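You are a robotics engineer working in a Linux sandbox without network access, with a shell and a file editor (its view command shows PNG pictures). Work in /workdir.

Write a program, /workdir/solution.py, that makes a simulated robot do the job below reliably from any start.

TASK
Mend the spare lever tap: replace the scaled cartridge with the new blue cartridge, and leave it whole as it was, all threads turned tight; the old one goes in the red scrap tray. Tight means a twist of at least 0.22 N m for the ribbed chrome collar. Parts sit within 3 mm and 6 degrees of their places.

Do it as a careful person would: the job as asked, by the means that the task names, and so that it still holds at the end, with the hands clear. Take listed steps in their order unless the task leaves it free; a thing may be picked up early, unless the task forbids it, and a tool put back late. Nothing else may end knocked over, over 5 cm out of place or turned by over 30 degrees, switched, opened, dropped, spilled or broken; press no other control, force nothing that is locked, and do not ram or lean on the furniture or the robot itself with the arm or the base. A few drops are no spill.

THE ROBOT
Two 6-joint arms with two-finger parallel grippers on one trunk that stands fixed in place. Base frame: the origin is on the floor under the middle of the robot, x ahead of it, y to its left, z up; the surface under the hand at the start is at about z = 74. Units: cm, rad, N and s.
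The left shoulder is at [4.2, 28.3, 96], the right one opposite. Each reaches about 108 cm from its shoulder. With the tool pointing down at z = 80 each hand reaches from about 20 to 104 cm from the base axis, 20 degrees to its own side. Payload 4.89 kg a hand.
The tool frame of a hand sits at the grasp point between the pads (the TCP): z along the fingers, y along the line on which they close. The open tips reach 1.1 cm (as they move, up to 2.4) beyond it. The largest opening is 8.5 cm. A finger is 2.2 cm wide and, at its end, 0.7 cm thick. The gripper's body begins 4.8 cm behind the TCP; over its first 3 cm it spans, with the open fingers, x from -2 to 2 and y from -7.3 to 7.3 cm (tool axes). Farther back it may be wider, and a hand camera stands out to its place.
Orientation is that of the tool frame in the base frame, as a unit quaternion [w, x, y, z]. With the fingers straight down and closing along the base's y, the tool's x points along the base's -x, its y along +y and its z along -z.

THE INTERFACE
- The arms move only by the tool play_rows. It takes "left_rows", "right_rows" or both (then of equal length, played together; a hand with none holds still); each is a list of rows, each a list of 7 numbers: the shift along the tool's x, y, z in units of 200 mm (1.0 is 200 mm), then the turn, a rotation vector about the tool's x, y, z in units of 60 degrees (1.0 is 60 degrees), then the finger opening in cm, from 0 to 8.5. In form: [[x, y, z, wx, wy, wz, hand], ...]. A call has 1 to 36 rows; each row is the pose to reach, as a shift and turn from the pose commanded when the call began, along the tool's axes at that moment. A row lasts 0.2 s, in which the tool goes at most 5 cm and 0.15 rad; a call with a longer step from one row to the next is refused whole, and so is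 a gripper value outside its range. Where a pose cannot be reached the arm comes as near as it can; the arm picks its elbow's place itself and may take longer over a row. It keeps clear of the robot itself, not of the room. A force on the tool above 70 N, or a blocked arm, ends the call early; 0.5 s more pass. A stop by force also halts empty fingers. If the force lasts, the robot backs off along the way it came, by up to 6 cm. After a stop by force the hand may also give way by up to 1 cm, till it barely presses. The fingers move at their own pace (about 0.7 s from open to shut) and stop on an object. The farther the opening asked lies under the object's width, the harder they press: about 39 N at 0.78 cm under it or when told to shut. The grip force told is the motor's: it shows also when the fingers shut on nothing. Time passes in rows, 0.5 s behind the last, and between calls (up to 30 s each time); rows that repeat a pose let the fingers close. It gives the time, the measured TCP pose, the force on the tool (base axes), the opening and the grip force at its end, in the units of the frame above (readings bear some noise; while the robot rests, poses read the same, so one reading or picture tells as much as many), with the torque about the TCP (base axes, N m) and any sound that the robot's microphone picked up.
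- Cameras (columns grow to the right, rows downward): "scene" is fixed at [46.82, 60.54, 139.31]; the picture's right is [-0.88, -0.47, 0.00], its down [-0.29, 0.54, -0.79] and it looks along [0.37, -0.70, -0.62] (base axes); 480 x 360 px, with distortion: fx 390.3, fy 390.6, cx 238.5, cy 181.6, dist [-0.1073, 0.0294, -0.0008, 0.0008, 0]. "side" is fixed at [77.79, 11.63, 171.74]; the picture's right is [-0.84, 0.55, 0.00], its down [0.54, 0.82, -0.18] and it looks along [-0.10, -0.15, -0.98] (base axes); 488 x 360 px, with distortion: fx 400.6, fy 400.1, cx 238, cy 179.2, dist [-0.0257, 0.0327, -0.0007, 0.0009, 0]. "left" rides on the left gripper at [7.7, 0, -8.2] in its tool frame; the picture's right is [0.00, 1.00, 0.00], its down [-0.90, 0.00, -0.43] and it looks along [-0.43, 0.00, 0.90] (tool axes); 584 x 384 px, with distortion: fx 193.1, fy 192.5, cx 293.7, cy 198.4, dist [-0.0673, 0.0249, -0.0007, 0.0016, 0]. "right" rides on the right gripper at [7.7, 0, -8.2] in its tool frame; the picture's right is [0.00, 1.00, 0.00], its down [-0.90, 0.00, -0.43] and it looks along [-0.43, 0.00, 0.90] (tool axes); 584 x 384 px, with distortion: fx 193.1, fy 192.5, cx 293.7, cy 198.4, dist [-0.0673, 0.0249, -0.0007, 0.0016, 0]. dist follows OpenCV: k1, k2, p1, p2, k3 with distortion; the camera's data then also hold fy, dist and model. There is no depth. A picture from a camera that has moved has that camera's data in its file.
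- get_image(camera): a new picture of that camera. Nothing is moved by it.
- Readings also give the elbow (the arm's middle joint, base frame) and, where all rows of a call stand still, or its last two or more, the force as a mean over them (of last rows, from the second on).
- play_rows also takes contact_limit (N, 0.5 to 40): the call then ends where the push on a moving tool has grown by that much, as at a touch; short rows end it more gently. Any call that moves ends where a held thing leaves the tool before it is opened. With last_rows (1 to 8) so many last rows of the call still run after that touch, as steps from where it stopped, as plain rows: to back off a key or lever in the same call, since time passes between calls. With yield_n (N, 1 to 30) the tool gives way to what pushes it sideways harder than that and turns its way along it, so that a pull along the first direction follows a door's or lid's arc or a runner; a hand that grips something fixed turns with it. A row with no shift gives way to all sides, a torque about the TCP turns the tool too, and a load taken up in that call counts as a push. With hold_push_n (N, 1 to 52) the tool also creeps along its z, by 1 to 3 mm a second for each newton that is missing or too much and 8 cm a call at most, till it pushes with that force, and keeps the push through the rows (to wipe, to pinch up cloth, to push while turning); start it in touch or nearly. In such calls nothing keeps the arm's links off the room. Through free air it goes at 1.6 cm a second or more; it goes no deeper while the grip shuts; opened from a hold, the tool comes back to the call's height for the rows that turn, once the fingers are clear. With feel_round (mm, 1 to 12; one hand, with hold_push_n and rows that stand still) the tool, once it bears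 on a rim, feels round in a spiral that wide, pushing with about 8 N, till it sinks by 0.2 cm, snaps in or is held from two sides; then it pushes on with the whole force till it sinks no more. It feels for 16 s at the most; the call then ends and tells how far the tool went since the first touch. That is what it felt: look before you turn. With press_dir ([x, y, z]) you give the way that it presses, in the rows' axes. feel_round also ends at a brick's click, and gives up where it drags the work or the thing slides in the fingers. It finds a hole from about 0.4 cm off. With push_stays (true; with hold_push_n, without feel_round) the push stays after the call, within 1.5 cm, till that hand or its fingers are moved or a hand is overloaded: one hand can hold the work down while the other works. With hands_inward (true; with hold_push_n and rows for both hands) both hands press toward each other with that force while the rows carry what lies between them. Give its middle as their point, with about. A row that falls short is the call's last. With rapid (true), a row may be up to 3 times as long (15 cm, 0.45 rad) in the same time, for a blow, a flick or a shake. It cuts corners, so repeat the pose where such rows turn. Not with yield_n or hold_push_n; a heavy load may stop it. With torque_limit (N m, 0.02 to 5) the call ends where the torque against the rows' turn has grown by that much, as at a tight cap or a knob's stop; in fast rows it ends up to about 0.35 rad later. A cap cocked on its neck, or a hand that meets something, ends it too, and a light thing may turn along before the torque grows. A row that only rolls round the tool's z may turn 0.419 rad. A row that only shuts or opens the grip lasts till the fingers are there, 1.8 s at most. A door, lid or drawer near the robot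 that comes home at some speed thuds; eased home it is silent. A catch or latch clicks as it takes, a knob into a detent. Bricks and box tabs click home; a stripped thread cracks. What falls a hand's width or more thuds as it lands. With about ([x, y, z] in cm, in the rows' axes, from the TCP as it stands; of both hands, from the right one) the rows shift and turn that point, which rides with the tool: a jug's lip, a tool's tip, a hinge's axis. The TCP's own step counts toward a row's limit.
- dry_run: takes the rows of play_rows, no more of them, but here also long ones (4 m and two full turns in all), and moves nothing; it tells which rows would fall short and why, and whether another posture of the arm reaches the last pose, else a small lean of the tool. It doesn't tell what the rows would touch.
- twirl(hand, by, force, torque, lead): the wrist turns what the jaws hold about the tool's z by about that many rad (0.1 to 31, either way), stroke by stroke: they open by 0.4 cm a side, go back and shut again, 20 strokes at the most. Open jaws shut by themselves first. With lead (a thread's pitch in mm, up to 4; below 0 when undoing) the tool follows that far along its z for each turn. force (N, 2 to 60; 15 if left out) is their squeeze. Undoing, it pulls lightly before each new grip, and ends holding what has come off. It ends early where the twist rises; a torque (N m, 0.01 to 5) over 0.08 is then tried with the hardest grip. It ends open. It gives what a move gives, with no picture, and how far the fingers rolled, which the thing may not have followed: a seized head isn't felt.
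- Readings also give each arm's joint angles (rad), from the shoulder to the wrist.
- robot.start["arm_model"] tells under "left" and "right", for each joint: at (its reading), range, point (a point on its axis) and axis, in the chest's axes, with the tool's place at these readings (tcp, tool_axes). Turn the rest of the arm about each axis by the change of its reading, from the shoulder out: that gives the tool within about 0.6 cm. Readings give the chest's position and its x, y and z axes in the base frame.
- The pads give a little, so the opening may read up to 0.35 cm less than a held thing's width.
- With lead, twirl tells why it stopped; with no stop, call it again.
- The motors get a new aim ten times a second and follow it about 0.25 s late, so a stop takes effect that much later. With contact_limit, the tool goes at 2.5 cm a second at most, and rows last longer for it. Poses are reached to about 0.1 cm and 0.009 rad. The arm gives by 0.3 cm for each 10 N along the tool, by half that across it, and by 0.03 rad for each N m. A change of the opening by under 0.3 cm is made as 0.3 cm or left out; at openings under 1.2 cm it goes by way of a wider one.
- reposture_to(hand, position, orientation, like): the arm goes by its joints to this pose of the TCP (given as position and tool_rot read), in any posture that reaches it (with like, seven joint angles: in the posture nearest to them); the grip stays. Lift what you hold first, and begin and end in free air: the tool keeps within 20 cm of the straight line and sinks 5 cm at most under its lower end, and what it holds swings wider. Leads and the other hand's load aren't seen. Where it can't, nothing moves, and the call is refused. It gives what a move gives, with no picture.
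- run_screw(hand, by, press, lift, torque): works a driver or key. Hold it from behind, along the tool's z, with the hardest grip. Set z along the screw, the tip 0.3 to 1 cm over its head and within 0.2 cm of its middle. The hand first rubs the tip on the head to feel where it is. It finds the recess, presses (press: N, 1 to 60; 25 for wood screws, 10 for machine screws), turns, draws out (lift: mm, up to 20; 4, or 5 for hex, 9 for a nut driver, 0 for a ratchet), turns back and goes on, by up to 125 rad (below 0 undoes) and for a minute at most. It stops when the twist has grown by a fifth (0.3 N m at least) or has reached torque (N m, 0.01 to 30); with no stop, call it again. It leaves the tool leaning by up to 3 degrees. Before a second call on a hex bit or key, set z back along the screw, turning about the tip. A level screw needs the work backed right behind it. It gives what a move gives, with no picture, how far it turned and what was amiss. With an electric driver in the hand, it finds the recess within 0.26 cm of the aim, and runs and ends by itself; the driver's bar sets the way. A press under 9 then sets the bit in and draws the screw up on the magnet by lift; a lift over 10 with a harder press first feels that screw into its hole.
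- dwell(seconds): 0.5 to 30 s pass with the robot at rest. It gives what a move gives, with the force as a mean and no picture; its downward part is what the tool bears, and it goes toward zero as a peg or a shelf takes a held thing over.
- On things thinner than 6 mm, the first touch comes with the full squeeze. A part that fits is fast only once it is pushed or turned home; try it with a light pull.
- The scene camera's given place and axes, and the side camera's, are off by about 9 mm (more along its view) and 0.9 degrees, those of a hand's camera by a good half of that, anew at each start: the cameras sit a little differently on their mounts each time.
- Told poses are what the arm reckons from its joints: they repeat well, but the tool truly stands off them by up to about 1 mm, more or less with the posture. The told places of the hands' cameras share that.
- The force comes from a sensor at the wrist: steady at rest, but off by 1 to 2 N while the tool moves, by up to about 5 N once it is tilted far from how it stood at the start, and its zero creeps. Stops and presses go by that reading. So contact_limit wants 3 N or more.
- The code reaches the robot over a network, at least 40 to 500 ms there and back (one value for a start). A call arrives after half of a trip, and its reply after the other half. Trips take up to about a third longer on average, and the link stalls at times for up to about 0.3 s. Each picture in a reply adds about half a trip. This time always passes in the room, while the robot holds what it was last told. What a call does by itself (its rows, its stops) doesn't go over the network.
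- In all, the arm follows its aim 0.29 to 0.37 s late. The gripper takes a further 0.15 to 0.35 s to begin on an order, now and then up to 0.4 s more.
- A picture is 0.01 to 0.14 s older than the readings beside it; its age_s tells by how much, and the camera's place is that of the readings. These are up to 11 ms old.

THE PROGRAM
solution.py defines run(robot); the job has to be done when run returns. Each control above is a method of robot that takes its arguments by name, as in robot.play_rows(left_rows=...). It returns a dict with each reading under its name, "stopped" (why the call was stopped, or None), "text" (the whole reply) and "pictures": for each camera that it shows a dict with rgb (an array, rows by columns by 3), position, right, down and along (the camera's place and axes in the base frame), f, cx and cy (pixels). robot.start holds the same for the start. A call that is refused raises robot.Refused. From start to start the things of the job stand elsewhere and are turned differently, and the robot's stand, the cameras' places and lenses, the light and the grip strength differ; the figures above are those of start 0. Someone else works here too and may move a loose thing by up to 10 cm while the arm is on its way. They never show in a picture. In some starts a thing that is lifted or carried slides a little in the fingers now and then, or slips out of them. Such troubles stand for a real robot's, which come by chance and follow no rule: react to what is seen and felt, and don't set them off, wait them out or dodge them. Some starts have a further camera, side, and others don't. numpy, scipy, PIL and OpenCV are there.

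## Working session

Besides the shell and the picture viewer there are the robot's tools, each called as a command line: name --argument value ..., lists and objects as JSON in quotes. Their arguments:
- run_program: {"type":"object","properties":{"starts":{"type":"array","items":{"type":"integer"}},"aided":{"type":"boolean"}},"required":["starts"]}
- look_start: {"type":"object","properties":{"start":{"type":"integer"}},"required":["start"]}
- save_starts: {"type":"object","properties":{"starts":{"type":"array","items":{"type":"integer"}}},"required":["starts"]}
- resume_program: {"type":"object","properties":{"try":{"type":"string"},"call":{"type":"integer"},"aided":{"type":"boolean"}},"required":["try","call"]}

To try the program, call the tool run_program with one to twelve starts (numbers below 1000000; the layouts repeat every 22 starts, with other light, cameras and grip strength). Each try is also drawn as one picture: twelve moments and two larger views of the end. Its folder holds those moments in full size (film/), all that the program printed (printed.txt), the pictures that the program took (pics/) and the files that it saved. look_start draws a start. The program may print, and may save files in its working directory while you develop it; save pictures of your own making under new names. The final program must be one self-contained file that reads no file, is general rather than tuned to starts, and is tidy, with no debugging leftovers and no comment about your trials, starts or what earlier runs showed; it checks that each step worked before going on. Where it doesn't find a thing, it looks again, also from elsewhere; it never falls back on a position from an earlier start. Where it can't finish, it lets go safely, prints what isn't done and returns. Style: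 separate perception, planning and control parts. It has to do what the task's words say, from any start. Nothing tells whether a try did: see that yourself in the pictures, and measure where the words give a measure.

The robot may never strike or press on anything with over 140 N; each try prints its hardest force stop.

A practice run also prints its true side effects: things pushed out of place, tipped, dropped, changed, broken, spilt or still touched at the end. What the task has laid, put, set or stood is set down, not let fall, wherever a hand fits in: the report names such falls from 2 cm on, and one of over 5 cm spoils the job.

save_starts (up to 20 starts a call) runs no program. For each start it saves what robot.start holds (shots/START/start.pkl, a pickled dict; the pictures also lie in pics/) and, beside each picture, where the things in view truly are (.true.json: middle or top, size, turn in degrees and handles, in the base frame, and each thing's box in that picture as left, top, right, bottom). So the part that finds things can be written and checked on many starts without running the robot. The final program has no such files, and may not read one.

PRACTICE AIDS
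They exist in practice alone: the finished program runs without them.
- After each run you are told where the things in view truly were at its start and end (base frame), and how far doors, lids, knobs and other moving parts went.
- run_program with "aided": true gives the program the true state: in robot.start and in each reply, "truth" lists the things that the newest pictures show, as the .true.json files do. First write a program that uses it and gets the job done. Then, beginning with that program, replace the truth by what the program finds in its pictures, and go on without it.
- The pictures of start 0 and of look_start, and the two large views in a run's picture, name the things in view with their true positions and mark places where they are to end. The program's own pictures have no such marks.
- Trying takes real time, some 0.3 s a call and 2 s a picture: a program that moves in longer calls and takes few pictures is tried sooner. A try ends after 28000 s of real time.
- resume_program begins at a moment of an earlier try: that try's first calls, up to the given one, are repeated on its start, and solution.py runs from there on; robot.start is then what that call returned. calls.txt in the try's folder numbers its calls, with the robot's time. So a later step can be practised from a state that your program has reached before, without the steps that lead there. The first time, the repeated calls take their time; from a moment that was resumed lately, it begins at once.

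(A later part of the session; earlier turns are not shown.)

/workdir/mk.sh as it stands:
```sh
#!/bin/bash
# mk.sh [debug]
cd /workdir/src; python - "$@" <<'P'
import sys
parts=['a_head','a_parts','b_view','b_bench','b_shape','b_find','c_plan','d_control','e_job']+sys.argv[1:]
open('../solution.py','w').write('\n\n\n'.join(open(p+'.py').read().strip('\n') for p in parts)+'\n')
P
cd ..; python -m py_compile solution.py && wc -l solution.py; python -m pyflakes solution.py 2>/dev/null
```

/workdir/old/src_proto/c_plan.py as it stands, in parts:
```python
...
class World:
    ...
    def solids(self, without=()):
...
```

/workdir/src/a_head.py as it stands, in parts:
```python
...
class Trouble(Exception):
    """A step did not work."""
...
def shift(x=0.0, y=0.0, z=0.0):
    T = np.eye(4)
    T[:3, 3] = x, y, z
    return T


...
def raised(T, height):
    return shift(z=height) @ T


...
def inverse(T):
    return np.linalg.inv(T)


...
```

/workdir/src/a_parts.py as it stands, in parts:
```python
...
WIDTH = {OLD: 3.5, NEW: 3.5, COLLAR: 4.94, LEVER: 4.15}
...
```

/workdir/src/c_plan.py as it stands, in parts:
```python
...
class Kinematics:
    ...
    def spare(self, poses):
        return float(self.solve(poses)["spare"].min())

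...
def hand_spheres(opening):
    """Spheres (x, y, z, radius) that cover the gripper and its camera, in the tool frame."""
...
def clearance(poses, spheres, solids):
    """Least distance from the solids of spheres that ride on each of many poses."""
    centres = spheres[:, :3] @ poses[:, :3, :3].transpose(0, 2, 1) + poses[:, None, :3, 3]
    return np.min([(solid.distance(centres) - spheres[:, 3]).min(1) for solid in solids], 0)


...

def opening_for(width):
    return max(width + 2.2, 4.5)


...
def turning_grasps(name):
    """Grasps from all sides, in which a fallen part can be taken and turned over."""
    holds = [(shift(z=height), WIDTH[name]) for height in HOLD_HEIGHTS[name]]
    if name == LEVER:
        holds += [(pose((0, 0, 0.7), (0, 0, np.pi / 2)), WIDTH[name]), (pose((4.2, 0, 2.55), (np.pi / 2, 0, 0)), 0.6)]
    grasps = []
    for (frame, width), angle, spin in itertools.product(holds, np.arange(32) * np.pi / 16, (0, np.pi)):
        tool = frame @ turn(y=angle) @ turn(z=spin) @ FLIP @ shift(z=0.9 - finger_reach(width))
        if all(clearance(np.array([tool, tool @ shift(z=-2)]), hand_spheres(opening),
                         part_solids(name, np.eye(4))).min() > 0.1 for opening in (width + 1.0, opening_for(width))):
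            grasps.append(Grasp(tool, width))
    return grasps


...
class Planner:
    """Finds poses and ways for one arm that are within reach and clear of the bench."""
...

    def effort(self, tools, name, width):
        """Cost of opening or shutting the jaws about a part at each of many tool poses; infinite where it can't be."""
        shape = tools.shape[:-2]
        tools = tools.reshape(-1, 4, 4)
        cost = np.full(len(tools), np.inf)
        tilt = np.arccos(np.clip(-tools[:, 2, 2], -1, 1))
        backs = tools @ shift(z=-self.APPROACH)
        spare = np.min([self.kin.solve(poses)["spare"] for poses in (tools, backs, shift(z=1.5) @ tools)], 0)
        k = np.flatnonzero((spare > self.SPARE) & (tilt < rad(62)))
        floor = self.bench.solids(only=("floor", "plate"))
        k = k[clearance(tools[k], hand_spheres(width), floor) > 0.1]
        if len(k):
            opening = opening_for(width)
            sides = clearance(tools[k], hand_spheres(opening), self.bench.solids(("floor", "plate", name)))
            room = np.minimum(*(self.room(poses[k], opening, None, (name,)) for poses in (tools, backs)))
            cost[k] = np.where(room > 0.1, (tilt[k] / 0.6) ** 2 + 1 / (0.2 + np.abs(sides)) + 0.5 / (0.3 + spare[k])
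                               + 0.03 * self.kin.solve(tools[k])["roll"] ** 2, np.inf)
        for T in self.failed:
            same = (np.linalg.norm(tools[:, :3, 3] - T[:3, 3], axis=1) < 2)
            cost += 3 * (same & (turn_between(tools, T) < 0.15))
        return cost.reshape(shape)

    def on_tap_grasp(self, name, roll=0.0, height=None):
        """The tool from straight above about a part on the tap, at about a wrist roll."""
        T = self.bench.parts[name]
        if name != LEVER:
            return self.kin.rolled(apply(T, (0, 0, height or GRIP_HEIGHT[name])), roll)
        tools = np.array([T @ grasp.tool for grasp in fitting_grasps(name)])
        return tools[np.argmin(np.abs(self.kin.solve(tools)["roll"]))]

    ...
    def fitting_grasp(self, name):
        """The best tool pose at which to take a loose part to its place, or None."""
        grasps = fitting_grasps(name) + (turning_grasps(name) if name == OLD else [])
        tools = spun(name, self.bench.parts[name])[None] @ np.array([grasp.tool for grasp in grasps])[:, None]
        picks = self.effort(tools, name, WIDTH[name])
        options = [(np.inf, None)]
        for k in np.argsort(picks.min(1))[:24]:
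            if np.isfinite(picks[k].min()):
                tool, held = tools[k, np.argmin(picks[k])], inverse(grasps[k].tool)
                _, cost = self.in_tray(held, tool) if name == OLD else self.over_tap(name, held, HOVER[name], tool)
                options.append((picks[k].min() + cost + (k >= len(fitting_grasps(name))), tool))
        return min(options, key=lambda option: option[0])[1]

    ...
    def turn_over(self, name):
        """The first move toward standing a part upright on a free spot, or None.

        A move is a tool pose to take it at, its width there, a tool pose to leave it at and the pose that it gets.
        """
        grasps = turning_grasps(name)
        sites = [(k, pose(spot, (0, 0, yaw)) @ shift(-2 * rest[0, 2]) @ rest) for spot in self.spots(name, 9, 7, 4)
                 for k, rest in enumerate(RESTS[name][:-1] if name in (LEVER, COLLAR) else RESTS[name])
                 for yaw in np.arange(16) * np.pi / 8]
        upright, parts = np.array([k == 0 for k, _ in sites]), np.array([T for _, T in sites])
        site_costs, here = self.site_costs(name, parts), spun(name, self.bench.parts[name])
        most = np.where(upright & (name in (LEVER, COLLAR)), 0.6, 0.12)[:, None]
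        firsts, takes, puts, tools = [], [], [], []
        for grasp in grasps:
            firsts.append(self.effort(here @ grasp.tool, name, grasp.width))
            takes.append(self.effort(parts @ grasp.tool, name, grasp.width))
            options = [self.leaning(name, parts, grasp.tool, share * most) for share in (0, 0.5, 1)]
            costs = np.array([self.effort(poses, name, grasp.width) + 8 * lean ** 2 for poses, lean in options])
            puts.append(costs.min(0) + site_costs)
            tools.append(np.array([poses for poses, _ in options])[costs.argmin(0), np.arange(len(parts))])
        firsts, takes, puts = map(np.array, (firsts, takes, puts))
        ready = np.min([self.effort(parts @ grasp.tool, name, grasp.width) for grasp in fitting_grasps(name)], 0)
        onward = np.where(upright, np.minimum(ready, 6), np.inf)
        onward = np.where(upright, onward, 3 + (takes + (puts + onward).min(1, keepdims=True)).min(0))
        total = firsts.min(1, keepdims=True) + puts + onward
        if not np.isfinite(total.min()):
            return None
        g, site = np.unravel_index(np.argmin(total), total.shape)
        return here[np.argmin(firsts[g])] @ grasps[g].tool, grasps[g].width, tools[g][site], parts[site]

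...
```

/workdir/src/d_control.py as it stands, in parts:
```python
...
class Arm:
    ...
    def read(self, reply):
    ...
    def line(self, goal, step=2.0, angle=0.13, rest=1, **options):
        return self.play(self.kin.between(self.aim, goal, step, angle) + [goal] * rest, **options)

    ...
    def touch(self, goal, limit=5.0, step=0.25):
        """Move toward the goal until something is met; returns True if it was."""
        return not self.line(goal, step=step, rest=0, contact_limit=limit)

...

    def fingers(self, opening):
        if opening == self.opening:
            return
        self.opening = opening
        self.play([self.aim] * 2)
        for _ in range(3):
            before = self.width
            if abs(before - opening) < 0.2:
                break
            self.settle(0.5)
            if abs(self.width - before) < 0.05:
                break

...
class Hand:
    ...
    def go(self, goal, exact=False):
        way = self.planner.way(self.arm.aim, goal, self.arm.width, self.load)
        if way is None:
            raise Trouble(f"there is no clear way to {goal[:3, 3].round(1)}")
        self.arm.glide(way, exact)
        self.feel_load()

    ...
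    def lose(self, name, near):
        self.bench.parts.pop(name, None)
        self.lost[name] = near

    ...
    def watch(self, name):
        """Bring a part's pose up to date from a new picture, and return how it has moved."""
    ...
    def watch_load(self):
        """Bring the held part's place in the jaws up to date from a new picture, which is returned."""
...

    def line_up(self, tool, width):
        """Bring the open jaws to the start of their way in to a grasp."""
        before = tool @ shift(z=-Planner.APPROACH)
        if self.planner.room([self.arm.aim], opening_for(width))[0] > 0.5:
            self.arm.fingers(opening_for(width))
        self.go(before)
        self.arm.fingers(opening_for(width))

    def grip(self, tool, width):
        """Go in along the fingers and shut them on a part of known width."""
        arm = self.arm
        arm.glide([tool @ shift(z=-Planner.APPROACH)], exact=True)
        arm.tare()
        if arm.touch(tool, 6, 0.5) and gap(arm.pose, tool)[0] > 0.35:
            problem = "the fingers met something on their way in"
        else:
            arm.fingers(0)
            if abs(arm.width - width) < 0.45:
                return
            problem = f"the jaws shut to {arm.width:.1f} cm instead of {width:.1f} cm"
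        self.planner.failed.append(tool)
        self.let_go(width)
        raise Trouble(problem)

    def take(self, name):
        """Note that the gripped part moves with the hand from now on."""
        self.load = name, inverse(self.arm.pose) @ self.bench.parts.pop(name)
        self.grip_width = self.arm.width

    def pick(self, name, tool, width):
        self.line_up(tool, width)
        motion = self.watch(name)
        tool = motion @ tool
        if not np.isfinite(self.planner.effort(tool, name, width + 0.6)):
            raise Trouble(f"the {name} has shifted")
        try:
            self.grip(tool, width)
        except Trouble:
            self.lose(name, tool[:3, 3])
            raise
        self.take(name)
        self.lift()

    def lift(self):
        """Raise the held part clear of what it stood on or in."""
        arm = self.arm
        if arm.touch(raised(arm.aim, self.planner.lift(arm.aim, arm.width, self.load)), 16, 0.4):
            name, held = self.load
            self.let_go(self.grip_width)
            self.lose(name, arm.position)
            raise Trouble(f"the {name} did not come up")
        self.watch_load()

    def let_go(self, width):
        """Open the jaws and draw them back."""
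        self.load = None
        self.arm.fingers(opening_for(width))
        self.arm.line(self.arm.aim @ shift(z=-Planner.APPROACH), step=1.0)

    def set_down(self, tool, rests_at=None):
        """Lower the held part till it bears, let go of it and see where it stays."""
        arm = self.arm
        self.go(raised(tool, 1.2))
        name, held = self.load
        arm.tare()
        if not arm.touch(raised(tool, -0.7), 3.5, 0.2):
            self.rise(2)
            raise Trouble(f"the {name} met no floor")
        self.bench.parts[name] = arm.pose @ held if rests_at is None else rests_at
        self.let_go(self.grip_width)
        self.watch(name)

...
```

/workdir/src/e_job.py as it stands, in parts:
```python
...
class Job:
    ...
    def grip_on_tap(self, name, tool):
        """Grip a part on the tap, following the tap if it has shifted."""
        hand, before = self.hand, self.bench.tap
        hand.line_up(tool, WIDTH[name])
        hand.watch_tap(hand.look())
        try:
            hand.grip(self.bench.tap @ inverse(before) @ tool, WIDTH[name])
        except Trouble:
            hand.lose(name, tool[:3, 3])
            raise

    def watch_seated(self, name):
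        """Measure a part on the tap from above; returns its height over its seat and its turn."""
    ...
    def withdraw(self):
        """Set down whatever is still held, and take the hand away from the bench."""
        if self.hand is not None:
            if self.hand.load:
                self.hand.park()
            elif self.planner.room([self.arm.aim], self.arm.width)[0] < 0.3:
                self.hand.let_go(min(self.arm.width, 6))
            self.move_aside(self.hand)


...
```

```bash
cd /workdir; python - <<'E'
s=open('/workdir/src/c_plan.py').read()
s=s.replace('''def opening_for(width):
    return max(width + 2.2, 4.5)
''','''def opening_for(width, is_tight=False):
    return width + 1.0 if is_tight else max(width + 2.2, 4.5)
''')
s=s.replace("for opening in (width + 1.0, opening_for(width)))","for opening in (opening_for(width, True), opening_for(width)))")
s=s.replace("def effort(self, tools, name, width):","def effort(self, tools, name, width, is_tight=False):")
s=s.replace('''            opening = opening_for(width)
            sides = clearance(tools[k], hand_spheres(opening), self.bench.solids(("floor", "plate", name)))
            room = np.minimum(*(self.room(poses[k], opening, None, (name,)) for poses in (tools, backs)))
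            cost[k] = np.where(room > 0.1, (tilt[k] / 0.6) ** 2 + 1 / (0.2 + np.abs(sides)) + 0.5 / (0.3 + spare[k])
''','''            opening = opening_for(width, is_tight)
            sides = clearance(tools[k], hand_spheres(opening), self.bench.solids(("floor", name)))
            room = np.minimum(*(self.room(poses[k], opening, None, (name,)) for poses in (tools, backs)))
            cost[k] = np.where(room > 0.1, (tilt[k] / 0.6) ** 2 + 1.5 / (0.2 + np.abs(sides)) + 0.5 / (0.3 + spare[k])
''')
s=s.replace('''    def on_tap_grasp''','''    def opening(self, tool, name, width):
        """The widest useful opening of the jaws about a part for which there is room."""
        for opening in np.linspace(opening_for(width), opening_for(width, True), 7):
            if self.room([tool, tool @ shift(z=-2)], opening, None, (name,)).min() > 0.3:
                break
        return float(opening)

    def on_tap_grasp''',1)
s=s.replace("picks = self.effort(tools, name, WIDTH[name])","picks = self.effort(tools, name, WIDTH[name], True)")
s=s.replace("firsts.append(self.effort(here @ grasp.tool, name, grasp.width))","firsts.append(self.effort(here @ grasp.tool, name, grasp.width, True))")
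open('/workdir/src/c_plan.py','w').write(s)
s=open('/workdir/src/d_control.py').read()
s=s.replace('''    def line_up(self, tool, width):
        """Bring the open jaws to the start of their way in to a grasp."""
        before = tool @ shift(z=-Planner.APPROACH)
        if self.planner.room([self.arm.aim], opening_for(width))[0] > 0.5:
            self.arm.fingers(opening_for(width))
        self.go(before)
        self.arm.fingers(opening_for(width))

    def grip(self, tool, width):
        """Go in along the fingers and shut them on a part of known width."""
        arm = self.arm
''','''    def line_up(self, tool):
        """Bring the jaws to the start of their way in to a grasp, and open them for a clear view."""
        self.go(tool @ shift(z=-Planner.APPROACH))
        if self.planner.room([self.arm.aim], 7.2)[0] > 0.5:
            self.arm.fingers(7.2)

    def grip(self, name, tool, width):
        """Go in along the fingers and shut them on a part; if it is not there as thought, it counts as lost."""
        arm, opening = self.arm, self.planner.opening(tool, name, width)
        arm.fingers(opening)
''')
s=s.replace('''        self.let_go(width)
        raise Trouble(problem)
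''','''        self.back_out(opening)
        self.lose(name, self.bench.parts[name][:3, 3])
        raise Trouble(problem)
''')
a=s.index('    def pick('); b=s.index('    def set_down')
s=s[:a]+'''    def pick(self, name, tool, width):
        self.line_up(tool)
        tool = self.watch(name) @ tool
        if self.planner.room([tool], opening_for(width, True), None, (name,))[0] < -0.1 or self.arm.kin.spare([tool]) < 0:
            raise Trouble(f"the {name} has shifted")
        self.grip(name, tool, width)
        self.take(name)
        self.lift()

    def lift(self):
        """Raise the held part clear of what it stood on or in."""
        arm, (name, held) = self.arm, self.load
        if arm.touch(raised(arm.aim, self.planner.lift(arm.aim, arm.width, self.load)), 14, 0.4):
            self.planner.failed.append(arm.pose)
            self.let_go(name)
            self.lose(name, (arm.pose @ held)[:3, 3])
            raise Trouble(f"the {name} did not come up")
        self.watch_load()

    def back_out(self, opening):
        self.arm.fingers(opening)
        self.arm.line(self.arm.aim @ shift(z=-Planner.APPROACH), step=1.0)

    def let_go(self, name):
        """Open the jaws about a part and draw them back."""
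        self.load = None
        self.back_out(self.planner.opening(self.arm.aim, name, self.arm.width))

'''+s[b:]
s=s.replace("        self.let_go(self.grip_width)\n        self.watch(name)","        self.let_go(name)\n        self.watch(name)")
s=s.replace('''    def fingers(self, opening):
        if opening == self.opening:
''','''    def fingers(self, opening):
        if abs(opening - self.opening) < 0.15:
''')
open('/workdir/src/d_control.py','w').write(s)
import re
s=open('/workdir/src/e_job.py').read()
s=s.replace('''        try:
            hand.grip(self.bench.tap @ inverse(before) @ tool, WIDTH[name])
        except Trouble:
            hand.lose(name, tool[:3, 3])
            raise
''','''        hand.grip(name, self.bench.tap @ inverse(before) @ tool, WIDTH[name])
''')
s=re.sub(r"let_go\(WIDTH\[(\w+)\]\)",r"let_go(\1)",s)
s=re.sub(r"(line_up\(.*), WIDTH\[\w+\]\)",r"\1)",s)
s=s.replace("self.hand.let_go(min(self.arm.width, 6))","self.hand.back_out(min(self.arm.width + 1.5, 8.5))")
open('/workdir/src/e_job.py','w').write(s)
E
./mk.sh debug; grep -n "line_up" src/e_job.py
```

```text
2390 solution.py
157:        hand.line_up(tool)
327:            hand.line_up(self.planner.on_tap_grasp(NEW, 0, TOP_GRIP_HEIGHT))
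390:        hand.line_up(self.planner.on_tap_grasp(COLLAR))
416:            hand.line_up(self.planner.on_tap_grasp(LEVER))
436:        hand.line_up(self.planner.on_tap_grasp(LEVER))
```

run_program --starts '[1,3,16]' --aided true

```text
start 1: the program ran to its end; ended at 470 s after 122 calls; force stops 0; side effects: none; picture: runs/020_start1/film.png
truly, at the start (base frame, cm): new blue cartridge middle [82.1, -28.2, 78.3], turned -110.0 degrees; ribbed chrome collar middle [76.5, -9.0, 84.1], turned -90.0 degrees; chrome tap lever middle [73.1, -9.0, 87.7], turned -90.0 degrees; scrap tray top [76.5, 10.0, 75.5], turned -90.0 degrees; red scrap tray middle [76.5, 10.0, 76.2], turned -90.0 degrees; spare lever tap middle [73.5, -9.0, 79.3], turned -90.0 degrees
truly, at the end (base frame, cm): new blue cartridge middle [82.1, -28.2, 78.3], turned -110.0 degrees; ribbed chrome collar middle [76.5, -9.0, 84.1], turned -90.0 degrees; chrome tap lever middle [80.3, -12.6, 77.5], turned 180.0 degrees; scaled cartridge middle [76.5, -9.0, 84.4], turned -90.0 degrees; scrap tray top [76.5, 10.0, 75.5], turned -90.0 degrees
take the lever off: the part slipped out of the jaws
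take the lever off: the lever lies where it cannot be gripped
take the lever off: the lever lies where it cannot be gripped
take the lever off: the lever lies where it cannot be gripped
take the lever off: the lever lies where it cannot be gripped
take the lever off: the lever lies where it cannot be gripped
take the lever off: the lever lies where it cannot be gripped
Not done: take the lever off; unscrew the collar; put the old cartridge in the scrap tray; fit the new cartridge; screw the collar on tight; fit the lever; check the result
calls 122 time 470.0 cpu 136

start 3: the program ran to its end; ended at 639 s after 296 calls; force stops 0; side effects: none; picture: runs/020_start3/film.png
truly, at the start (base frame, cm): new blue cartridge middle [85.8, -4.6, 78.3], turned -21.0 degrees; ribbed chrome collar middle [86.5, 6.0, 84.1], turned -90.0 degrees; chrome tap lever middle [83.2, 6.0, 87.7], turned -90.0 degrees; scrap tray top [86.5, 25.0, 75.5], turned -90.0 degrees; red scrap tray middle [86.5, 25.0, 76.2], turned -90.0 degrees
truly, at the end (base frame, cm): new blue cartridge middle [86.6, 6.1, 84.4], turned -91.0 degrees; ribbed chrome collar middle [86.6, 6.1, 84.1], turned -83.0 degrees; chrome tap lever middle [83.3, 6.2, 87.8], turned -91.0 degrees; scaled cartridge middle [86.1, 25.7, 78.7], turned -100.0 degrees; scrap tray top [86.5, 25.0, 75.5], turned -90.0 degrees
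fit the lever: the lever is not on the tap
fit the lever: the lever is not on the tap
Done: the new cartridge is fitted, the tap is whole and the old cartridge is in the tray.
calls 296 time 638.7 cpu 24

start 16: the program ran to its end; ended at 662 s after 293 calls; force stops 0; side effects: none; picture: runs/020_start16/film.png
truly, at the start (base frame, cm): new blue cartridge middle [64.8, 13.2, 78.3], turned 157.0 degrees; ribbed chrome collar middle [73.5, 4.0, 84.1], turned 90.0 degrees; chrome tap lever middle [76.8, 4.0, 87.7], turned 90.0 degrees; scrap tray top [73.5, -15.0, 75.5], turned 90.0 degrees; lever tap leaflet middle [43.8, 7.2, 87.3], turned 92.0 degrees; red scrap tray middle [73.5, -15.0, 76.2], turned 90.0 degrees; spare lever tap middle [76.5, 4.0, 79.3], turned 90.0 degrees
truly, at the end (base frame, cm): new blue cartridge middle [73.6, 4.0, 84.4], turned 90.0 degrees; ribbed chrome collar middle [73.5, 4.0, 84.1], turned -177.0 degrees; chrome tap lever middle [76.9, 4.1, 87.7], turned 90.0 degrees; scaled cartridge middle [74.2, -15.9, 78.7], turned 80.0 degrees; scrap tray top [73.5, -15.0, 75.5], turned 90.0 degrees
fit the lever: the lever is not on the tap
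fit the lever: the lever is not on the tap
Done: the new cartridge is fitted, the tap is whole and the old cartridge is in the tray.
calls 293 time 661.6 cpu 24
```

```bash
cd /workdir; cut -c1-175 runs/020_start3/log.txt | grep -v " look "; echo; cut -c1-175 runs/020_start1/log.txt | sed -n 14,48p
```

```text
[0 0s] ===== find the tap, the tray and the new cartridge
[3 9s] find_tray -> [86.31 25.82 75.1 ] y179.0 t0.0  
[15 35s] find_tap -> [86.59  6.09 75.1 ] y179.9 t0.0  
[15 35s] find_ring -> [85.57 -8.88 75.1 ] y-179.9 t0.0  
[15 35s] find_tray -> [86.71 25.4  75.1 ] y-179.5 t0.0  
[15 35s] fit_seated lever -> ([86.57  6.13 86.08] y-179.1 t1.9, 0.714) ERR [-0.01  0.11 -0.14] tilt 0 yaw -180.0 
[15 35s] find_loose new cartridge -> ([86.14 -4.21 75.16] y-108.8 t6.8, 0.838) ERR [ 0.18  0.07 -0.11] tilt 8 yaw -111.0 2.0s
[15 35s] ===== take the lever off
[18 46s] follow_tap -> [86.52  6.14 75.1 ] y-179.9 t0.0  
[23 55s] touch 6 -> False | at [86.44  6.17 88.64] w6.32 F[ 0.3 -0.1  0.7] Tz0.03 
[25 59s] grip lever -> None | at [86.44  6.01 88.7 ] w4.16 F[-0.6 -5.   1.6] Tz0.03 
[25 59s] take lever -> None | at [86.44  6.01 88.7 ] w4.16 F[-0.6 -5.   1.6] Tz0.03 
[26 60s]     heard: pop
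[27 60s] find_held lever -> ([86.53  6.33 89.08] y-180.0 t0.3, 0.716) ERR [-0.01  0.12  0.04] tilt 0 yaw -180.0 
[27 60s] parking lever -> [79.02 -5.99 77.67] y94.1 t179.7  
[30 70s] touch 3.500 -> True | at [79.02 -5.98 77.64] w4.16 F[-0.4 -0.2  1.2] Tz0.01 
[33 74s] follow_part lever -> ([79.13 -5.86 75.09] y-179.7 t0.2, 0.652) ERR [0.09 0.12 0.05] tilt 0 yaw -180.0 
[33 74s] fitting_grasp lever -> [79.14 -5.86 77.54] y108.8 t179.8  
[33 74s] is_parked lever -> True  
[33 74s] ===== unscrew the collar
[36 83s] follow_tap -> [86.59  6.13 75.1 ] y-179.7 t0.0  
[40 91s] touch 6 -> False | at [86.66  6.13 85.09] w7.25 F[ 0.  -0.1  0. ] Tz0.00 
[42 94s] grip collar -> None | at [86.67  6.05 85.11] w4.96 F[ 2.7 -1.7  0.5] Tz0.11 
[59 140s] touch 4 -> True | at [86.49  6.06 85.86] w4.87 F[-1.5 -1.5 -0.8] Tz0.00 
[60 142s] tug -> True | at [86.47  6.04 85.61] w4.87 F[-6.9 -2.9  1.3] Tz-0.01 
[62 146s] touch 4 -> True | at [86.58  6.02 85.88] w4.87 F[-2.2 -2.6 -0.5] Tz0.00 
[63 147s] tug -> True | at [86.55  6.02 85.63] w4.87 F[-4.9 -3.7  1.5] Tz0.02 
[65 152s] touch 4 -> True | at [86.6   6.03 85.82] w4.87 F[-1.8 -2.3 -0.5] Tz0.00 
[66 153s] tug -> True | at [86.58  6.04 85.63] w4.87 F[-4.3 -6.6  1.7] Tz0.02 
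[68 158s] touch 4 -> False | at [86.67  6.34 86.35] w4.87 F[ 0.3 -0.7 -0.7] Tz0.00 
[68 158s] tug -> False | at [86.67  6.34 86.35] w4.87 F[ 0.3 -0.7 -0.7] Tz0.00 
[68 158s] take collar -> None | at [86.67  6.34 86.35] w4.87 F[ 0.3 -0.7 -0.7] Tz0.00 
[69 161s] touch 14 -> False | at [86.62  6.24 91.06] w4.87 F[-0.1 -0.1 -1.1] Tz-0.01 
[70 161s] find_held collar -> ([86.61  6.4  88.68] y-52.8 t0.8, 0.796) ERR [-0.01  0.1  -0.02] tilt 1 yaw -38.0 
[70 161s] parking collar -> [ 78.95 -13.01  77.48] y107.1 t179.4  
[74 172s] touch 3.500 -> True | at [ 78.92 -12.97  77.55] w4.87 F[-0.6  0.1  1.1] Tz0.03 
[77 176s] follow_part collar -> ([ 78.94 -12.78  75.17] y-113.2 t0.1, 0.774) ERR [0.04 0.12 0.07] tilt 0 yaw -97.0 
[77 176s] fitting_grasp collar -> [ 78.94 -12.78  77.57] y120.9 t179.9  
[77 176s] is_parked collar -> True  
[77 176s] ===== put the old cartridge in the scrap tray
[77 176s] old_grasp -> [86.59  6.13 86.15] y-164.8 t180.0  
[79 181s] follow_tap -> [86.59  6.19 75.1 ] y-179.7 t0.0  
[86 193s] touch 6 -> False | at [86.56  6.19 86.17] w5.67 F[0.3 0.  0.2] Tz0.00 
[88 196s] grip old cartridge -> None | at [86.55  6.15 86.21] w3.44 F[-0.2 -0.1 -0.1] Tz0.00 
[88 196s] take old cartridge -> None | at [86.55  6.15 86.21] w3.44 F[-0.2 -0.1 -0.1] Tz0.00 
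[88 196s] held_over_seat old cartridge -> 0.000 | at [86.55  6.15 86.21] w3.44 F[-0.2 -0.1 -0.1] Tz0.00 
[90 199s] find_held old cartridge -> ([86.68  6.2  84.91] y-178.6 t1.6, 0.700) ERR [ 0.14  0.15 -0.14] tilt 2 yaw -180.0 
[91 199s] find_tray -> [86.9  25.81 75.1 ] y-179.5 t0.0  
[93 204s] find_tray -> [86.71 25.   75.1 ] y-179.5 t0.0  
[96 211s] touch 3.500 -> True | at [86.51 25.67 80.54] w3.44 F[ 0.3 -0.2  0.8] Tz0.00 
[99 214s] follow_part old cartridge -> ([86.52 25.76 75.59] y169.6 t6.8, 0.702) ERR [ 0.06  0.11 -0.08] tilt 7 yaw -190.0 
[99 214s] ===== fit the new cartridge
[99 214s] fitting_grasp new cartridge -> [85.94 -4.61 78.9 ] y123.0 t176.5  
[102 222s] follow_part new cartridge -> ([86.08 -4.15 75.21] y-109.9 t7.6, 0.816) ERR [ 0.02  0.08 -0.07] tilt 8 yaw -111.0 
[107 232s] touch 6 -> False | at [85.87 -4.64 79.  ] w5.71 F[ 0.1 -0.6  0.2] Tz0.02 
[109 235s] grip new cartridge -> None | at [85.9  -4.62 78.96] w3.49 F[ 0.  -0.5  0. ] Tz0.01 
[109 235s] take new cartridge -> None | at [85.9  -4.62 78.96] w3.49 F[ 0.  -0.5  0. ] Tz0.01 
[110 236s] touch 14 -> False | at [85.91 -4.61 80.1 ] w3.49 F[-0.1 -0.3 -1.1] Tz0.00 
[111 236s] find_held new cartridge -> ([86.17 -4.13 76.36] y-109.9 t7.6, 0.686) ERR [ 0.12  0.1  -0.11] tilt 8 yaw -111.0 
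[113 241s] find_held new cartridge -> ([86.63  6.17 85.08] y-59.8 t0.2, 0.749) ERR [ 0.02  0.18 -0.07] tilt 0 yaw -61.0 
[113 241s] follow_tap -> [86.59  6.19 75.1 ] y-179.7 t0.0  
[118 251s] touch 4 -> True | at [86.55  6.08 86.77] w3.49 F[ 0.  -0.3 -0.3] Tz0.00 
[118 251s] held_over_seat new cartridge -> 1.624 | at [86.55  6.08 86.77] w3.49 F[ 0.  -0.3 -0.3] Tz0.00 
[119 253s] touch 18 -> False | at [86.54  6.08 86.68] w3.49 F[-1.6 -0.3  6.3] Tz-0.02 
[124 261s] fit_seated new cartridge -> ([86.59  6.2  83.1 ] y-59.9 t0.2, 0.798) ERR [-0.02  0.2   0.05] tilt 0 yaw -61.0 
[124 261s] follow_tap -> [86.61  6.2  75.1 ] y-179.7 t0.0  
[124 261s] watch_seated new cartridge -> (1.696, 2.091) | at [86.56  6.16 92.3 ] w7.25 F[0.1 0.2 0.6] Tz-0.04 
[126 264s] follow_tap -> [86.61  6.2  75.1 ] y-179.7 t0.0  
[132 275s] touch 6 -> False | at [86.61  6.18 87.92] w5.75 F[-0.4 -0.1  0.5] Tz0.03 
[134 278s] grip new cartridge -> None | at [86.61  6.18 87.95] w3.49 F[ 0.  -0.1  1.8] Tz0.06 
[136 287s] press 24 12 -> None | at [86.56  6.01 86.33] w3.49 F[-5.5 -3.3 24.2] Tz0.13 
[143 299s] fit_seated new cartridge -> ([86.61  6.23 81.37] y178.8 t0.6, 0.742) ERR [-0.01  0.16 -0.08] tilt 0 yaw -181.0 
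[143 299s] follow_tap -> [86.59  6.22 75.1 ] y-179.7 t0.0  
[143 299s] watch_seated new cartridge -> (-0.032, -0.025) | at [86.56  6.16 90.67] w7.25 F[-0.3 -0.3  0.5] Tz0.03 
[150 311s] touch 4 -> True | at [86.64  6.16 90.22] w0.00 F[-0.7  0.1  1.4] Tz0.01 
[151 314s] press 35 10 -> None | at [86.62  6.16 90.2 ] w0.00 F[-5.6  2.1 34.4] Tz0.01 
[154 318s] push_home new cartridge -> -0.053 | at [86.63  6.18 92.24] w0.00 F[ 0.5 -0.5 -0.7] Tz0.00 
[154 318s] ===== screw the collar on tight
[154 318s] fitting_grasp collar -> [ 78.94 -12.78  77.57] y120.9 t179.9  
[157 326s] follow_part collar -> ([ 78.93 -12.76  75.17] y-113.3 t0.2, 0.805) ERR [0.03 0.13 0.07] tilt 0 yaw -97.0 
[161 333s] touch 6 -> False | at [ 78.94 -12.76  77.55] w7.25 F[-0.1 -0.4  0.2] Tz-0.03 
[163 337s] grip collar -> None | at [ 78.95 -12.77  77.58] w4.96 F[ 0.  -0.4  0.3] Tz-0.01 
[163 337s] take collar -> None | at [ 78.95 -12.77  77.58] w4.96 F[ 0.  -0.4  0.3] Tz-0.01 
[164 339s] touch 14 -> False | at [ 78.91 -12.76  78.76] w4.96 F[ 0.1 -0.2 -1.1] Tz-0.01 
[165 339s] find_held collar -> ([ 78.87 -12.77  76.33] y-113.3 t0.2, 0.652) ERR [-0.03  0.02  0.13] tilt 0 yaw -98.0 
[167 344s] find_held collar -> ([86.58  6.27 89.07] y-162.8 t0.0, 0.656) ERR [-0.02  0.17  0.07] tilt 0 yaw -147.0 
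[167 344s] follow_tap -> [86.6   6.21 75.1 ] y-179.7 t0.0  
[171 351s] held_over_seat collar -> 6.429 | at [86.69  6.09 91.6 ] w4.96 F[0. 0. 0.] Tz0.00 
[172 356s] touch 4 -> True | at [86.68  6.1  85.66] w4.96 F[ 0.6 -0.4  1.3] Tz0.00 
[173 358s] press 5 5 -> None | at [86.68  6.1  85.66] w4.96 F[0.3 0.2 4.4] Tz0.02 
[173 358s] held_over_seat collar -> 0.489 | at [86.68  6.1  85.66] w4.96 F[0.3 0.2 4.4] Tz0.02 
[174 361s] swing [86.6   6.21 75.1 ] 1.000 -> True | at [86.67  6.   85.65] w4.96 F[ 2.5 -1.4  3.8] Tz0.03 
[178 372s] follow_tap -> [86.6   6.21 75.1 ] y-179.7 t0.0  
[182 380s] touch 6 -> False | at [86.64  6.18 85.55] w7.16 F[-0.7 -0.3  0.2] Tz0.01 
[184 383s] grip collar -> None | at [86.55  6.11 85.58] w5.00 F[-2.8 -1.8  1. ] Tz0.03 
[200 440s]     stopped: the twist at the wrist rose to the torque asked for
[200 440s] twirl 12 -> None | at [86.59  6.11 85.16] w7.39 F[-0.5 -0.2  0.3] Tz-0.02 
[205 448s] is_tight -> True | at [86.58  6.11 85.16] w4.87 F[-0.4 -1.1  0.3] Tz-0.26 
[206 450s] touch 4 -> True | at [86.58  6.1  85.16] w4.87 F[-0.8  1.5  0.5] Tz0.28 
[207 452s] tug -> True | at [86.58  6.1  85.15] w4.87 F[-0.2  2.4  1.1] Tz0.42 
[211 457s] fit_seated collar -> ([86.61  6.23 82.74] y-179.8 t0.7, 0.512) ERR [0.02 0.11 0.04] tilt 0 yaw -173.0 
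[211 457s] follow_tap -> [86.63  6.23 75.1 ] y-179.6 t0.0  
[211 457s] watch_seated collar -> (0.035, -0.003) | at [86.59  6.19 89.62] w7.08 F[ 0.   0.1 -0.1] Tz0.00 
[211 457s] ===== fit the lever
[211 457s] fitting_grasp lever -> [79.14 -5.86 77.54] y108.8 t179.8  
[213 461s] follow_part lever -> ([79.13 -5.86 75.11] y180.0 t0.3, 0.612) ERR [0.07 0.14 0.05] tilt 0 yaw -180.0 
[217 469s] touch 6 -> False | at [79.11 -5.84 77.52] w6.40 F[ 0.1 -0.8  0.6] Tz0.00 
[219 473s] grip lever -> None | at [79.12 -5.85 77.58] w4.16 F[ 0.4 -1.   0.4] Tz0.00 
[219 473s] take lever -> None | at [79.12 -5.85 77.58] w4.16 F[ 0.4 -1.   0.4] Tz0.00 
[220 474s] touch 14 -> False | at [79.12 -5.85 78.73] w4.16 F[ 0.1 -0.8 -1.3] Tz0.00 
[221 474s] find_held lever -> ([79.28 -5.76 76.19] y-179.2 t1.2, 0.661) ERR [ 0.2   0.09 -0.13] tilt 0 yaw -179.0 
[223 479s] find_held lever -> ([86.47  6.22 89.12] y-178.5 t0.7, 0.682) ERR [0.03 0.22 0.  ] tilt 1 yaw -178.0 
[223 479s] follow_tap -> [86.62  6.24 75.1 ] y-179.7 t0.0  
[225 484s] held_over_seat lever -> 2.916 | at [86.67  6.11 91.59] w4.16 F[0. 0. 0.] Tz0.00 
[226 488s] touch 4 -> False | at [86.7   6.13 88.77] w4.16 F[-0.3  0.5  1.7] Tz0.01 
[227 490s] press 12 8 -> None | at [86.69  6.13 88.76] w4.16 F[-1.5  0.9 12. ] Tz0.00 
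[227 490s] held_over_seat lever -> 0.086 | at [86.69  6.13 88.76] w4.16 F[-1.5  0.9 12. ] Tz0.00 
[235 505s] touch 4 -> False | at [86.64  6.22 91.13] w0.00 F[0.5 0.4 1.7] Tz0.01 
[237 508s] !!!!! Trouble the lever is not on the tap ['fit_lever', 'push_home'] [86.65  6.22 93.6 ]
[244 524s] find_on_tap lever -> [86.61  6.23 86.21] y-178.4 t0.7 ERR [ 0.05  0.15 -0.07] tilt 0 yaw -178.0 4.2s
[244 524s] ===== fit the lever
[251 544s] touch 4 -> False | at [86.63  6.25 91.14] w0.00 F[-0.1 -0.4  1.7] Tz0.00 
[253 546s] !!!!! Trouble the lever is not on the tap ['fit_lever', 'push_home'] [86.63  6.26 93.59]
[260 563s] find_on_tap lever -> [86.58  6.22 86.23] y-178.1 t1.4 ERR [ 0.01  0.14 -0.07] tilt 0 yaw -178.0 4.5s
[260 563s] ===== fit the lever
[266 582s] touch 4 -> True | at [86.61  6.23 91.17] w0.00 F[0.  0.2 1. ] Tz0.01 
[267 585s]     heard: snap
[267 585s] press 46 10 -> None | at [86.55  6.21 91.02] w0.00 F[-5.6  2.3 47.1] Tz0.01 
[270 589s]     heard: pop
[270 589s] push_home lever -> -0.613 | at [86.56  6.21 93.65] w0.00 F[-0.4 -0.3  0.6] Tz0.01 
[273 592s] fit_seated lever -> ([86.55  6.22 86.18] y179.2 t1.9, 0.677) ERR [-0.04  0.09  0.13] tilt 4 yaw -181.0 
[273 592s] follow_tap -> [86.62  6.23 75.1 ] y-179.7 t0.0  
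[273 592s] watch_seated lever -> (0.025, -0.019) | at [86.52  6.43 93.13] w7.25 F[-0.3  0.   0. ] Tz0.01 
[275 594s] follow_tap -> [86.61  6.23 75.1 ] y-179.7 t0.0  
[279 602s] touch 6 -> False | at [86.5   6.27 88.66] w6.36 F[-0.3  0.4 -0.2] Tz0.01 
[281 606s] grip lever -> None | at [86.51  6.2  88.67] w4.16 F[ 3.3 -2.  -0.4] Tz0.00 
[282 608s] touch 4 -> True | at [86.48  6.16 88.9 ] w4.16 F[-0.2 -0.7  1.7] Tz0.01 
[283 609s] tug -> True | at [86.51  6.2  88.83] w4.16 F[ 1.6 -4.1  5.1] Tz-0.02 
[286 616s] ===== check the result
[289 618s] fit_seated lever -> ([86.59  6.24 86.3 ] y178.6 t0.8, 0.723) ERR [-0.07  0.14  0.02] tilt 0 yaw -181.0 
[289 618s] follow_tap -> [86.61  6.25 75.1 ] y-179.7 t0.0  
[289 618s] watch_seated lever -> (0.148, -0.030) | at [86.32  6.41 93.02] w7.25 F[-0.3 -0.1 -0.4] Tz-0.01 
[292 624s] find_tray -> [86.71 25.4  75.1 ] y-179.5 t0.0  
[293 624s] follow_part old cartridge -> ([86.54 25.76 75.59] y170.4 t7.4, 0.711) ERR [ 0.06  0.16 -0.09] tilt 7 yaw -190.0 
[293 624s] ===== take the hands away

[16 37s] find_loose new cartridge -> ([ 82.61 -28.41  75.18] y158.2 t8.3, 0.829) ERR [ 0.1  -0.04 -0.1 ] tilt 8 yaw -200.0 2.0s
[16 37s] ===== take the lever off
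[19 47s] look 8
[19 47s] follow_tap -> [76.58 -9.05 75.1 ] y-180.0 t0.0  
[23 56s] touch 6 -> False | at [76.6  -9.02 88.61] w6.32 F[ 0.2 -0.4 -0.1] Tz0.02 
[25 60s] grip lever -> None | at [76.6  -9.01 88.63] w4.16 F[2.5 3.7 0.1] Tz0.01 
[25 60s] take lever -> None | at [76.6  -9.01 88.63] w4.16 F[2.5 3.7 0.1] Tz0.01 
[26 61s]     heard: pop
[27 61s] look 9
[27 61s] find_held lever -> ([76.53 -9.1  89.06] y179.9 t0.1, 0.647) ERR [0.08 0.   0.  ] tilt 0 yaw -180.0 
[27 61s] parking lever -> [ 88.05 -16.89  77.63] y25.3 t179.7  
[28 65s]     heard: thud
[28 65s]     stopped: stopped in row 6 (right hand): the held thing left the tool; the commanded pose is now the
[28 65s] !!!!! Dropped the part slipped out of the jaws ['remove_lever', 'stow', 'park', 'set_down', 'go', 'glide', 'play', 'read'] [ 81.77 -12.56  88.41]
[31 69s] look 10
[33 72s] look 11
[35 80s] look 12
[35 80s] find_loose lever -> ([ 84.05 -11.18  77.14] y-178.0 t90.0, 0.510) ERR [ 0.3   0.15 -0.76] tilt 90 yaw 90.0 7.2s
[37 93s] look 13
[39 98s] look 14
[42 109s] look 15
[42 109s] find_loose lever -> ([ 83.97 -10.83  77.15] y-179.6 t100.3, 0.399) ERR [ 0.17  0.97 -1.25] tilt 90 yaw 90.0 4.3s
[42 109s] ===== take the lever off
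[42 109s] is_parked lever -> False  
[42 109s] turn_over lever -> None  6.4s
[42 109s] !!!!! Trouble the lever lies where it cannot be gripped ['remove_lever', 'stow', 'turn_over'] [ 83.92 -12.72  87.15]
[44 126s] look 16
[46 129s] look 17
[48 136s] look 18
[48 136s] find_loose lever -> ([ 84.06 -11.17  77.13] y-177.6 t90.0, 0.535) ERR [ 0.32  0.15 -0.77] tilt 90 yaw 90.0 7.4s
[50 150s] look 19
[52 155s] look 20
[55 165s] look 21
[55 165s] find_loose lever -> ([ 83.83 -10.82  77.12] y166.4 t102.3, 0.552) ERR [ 0.11  0.42 -0.2 ] tilt 90 yaw 90.0 4.6s
[55 165s] ===== take the lever off
```

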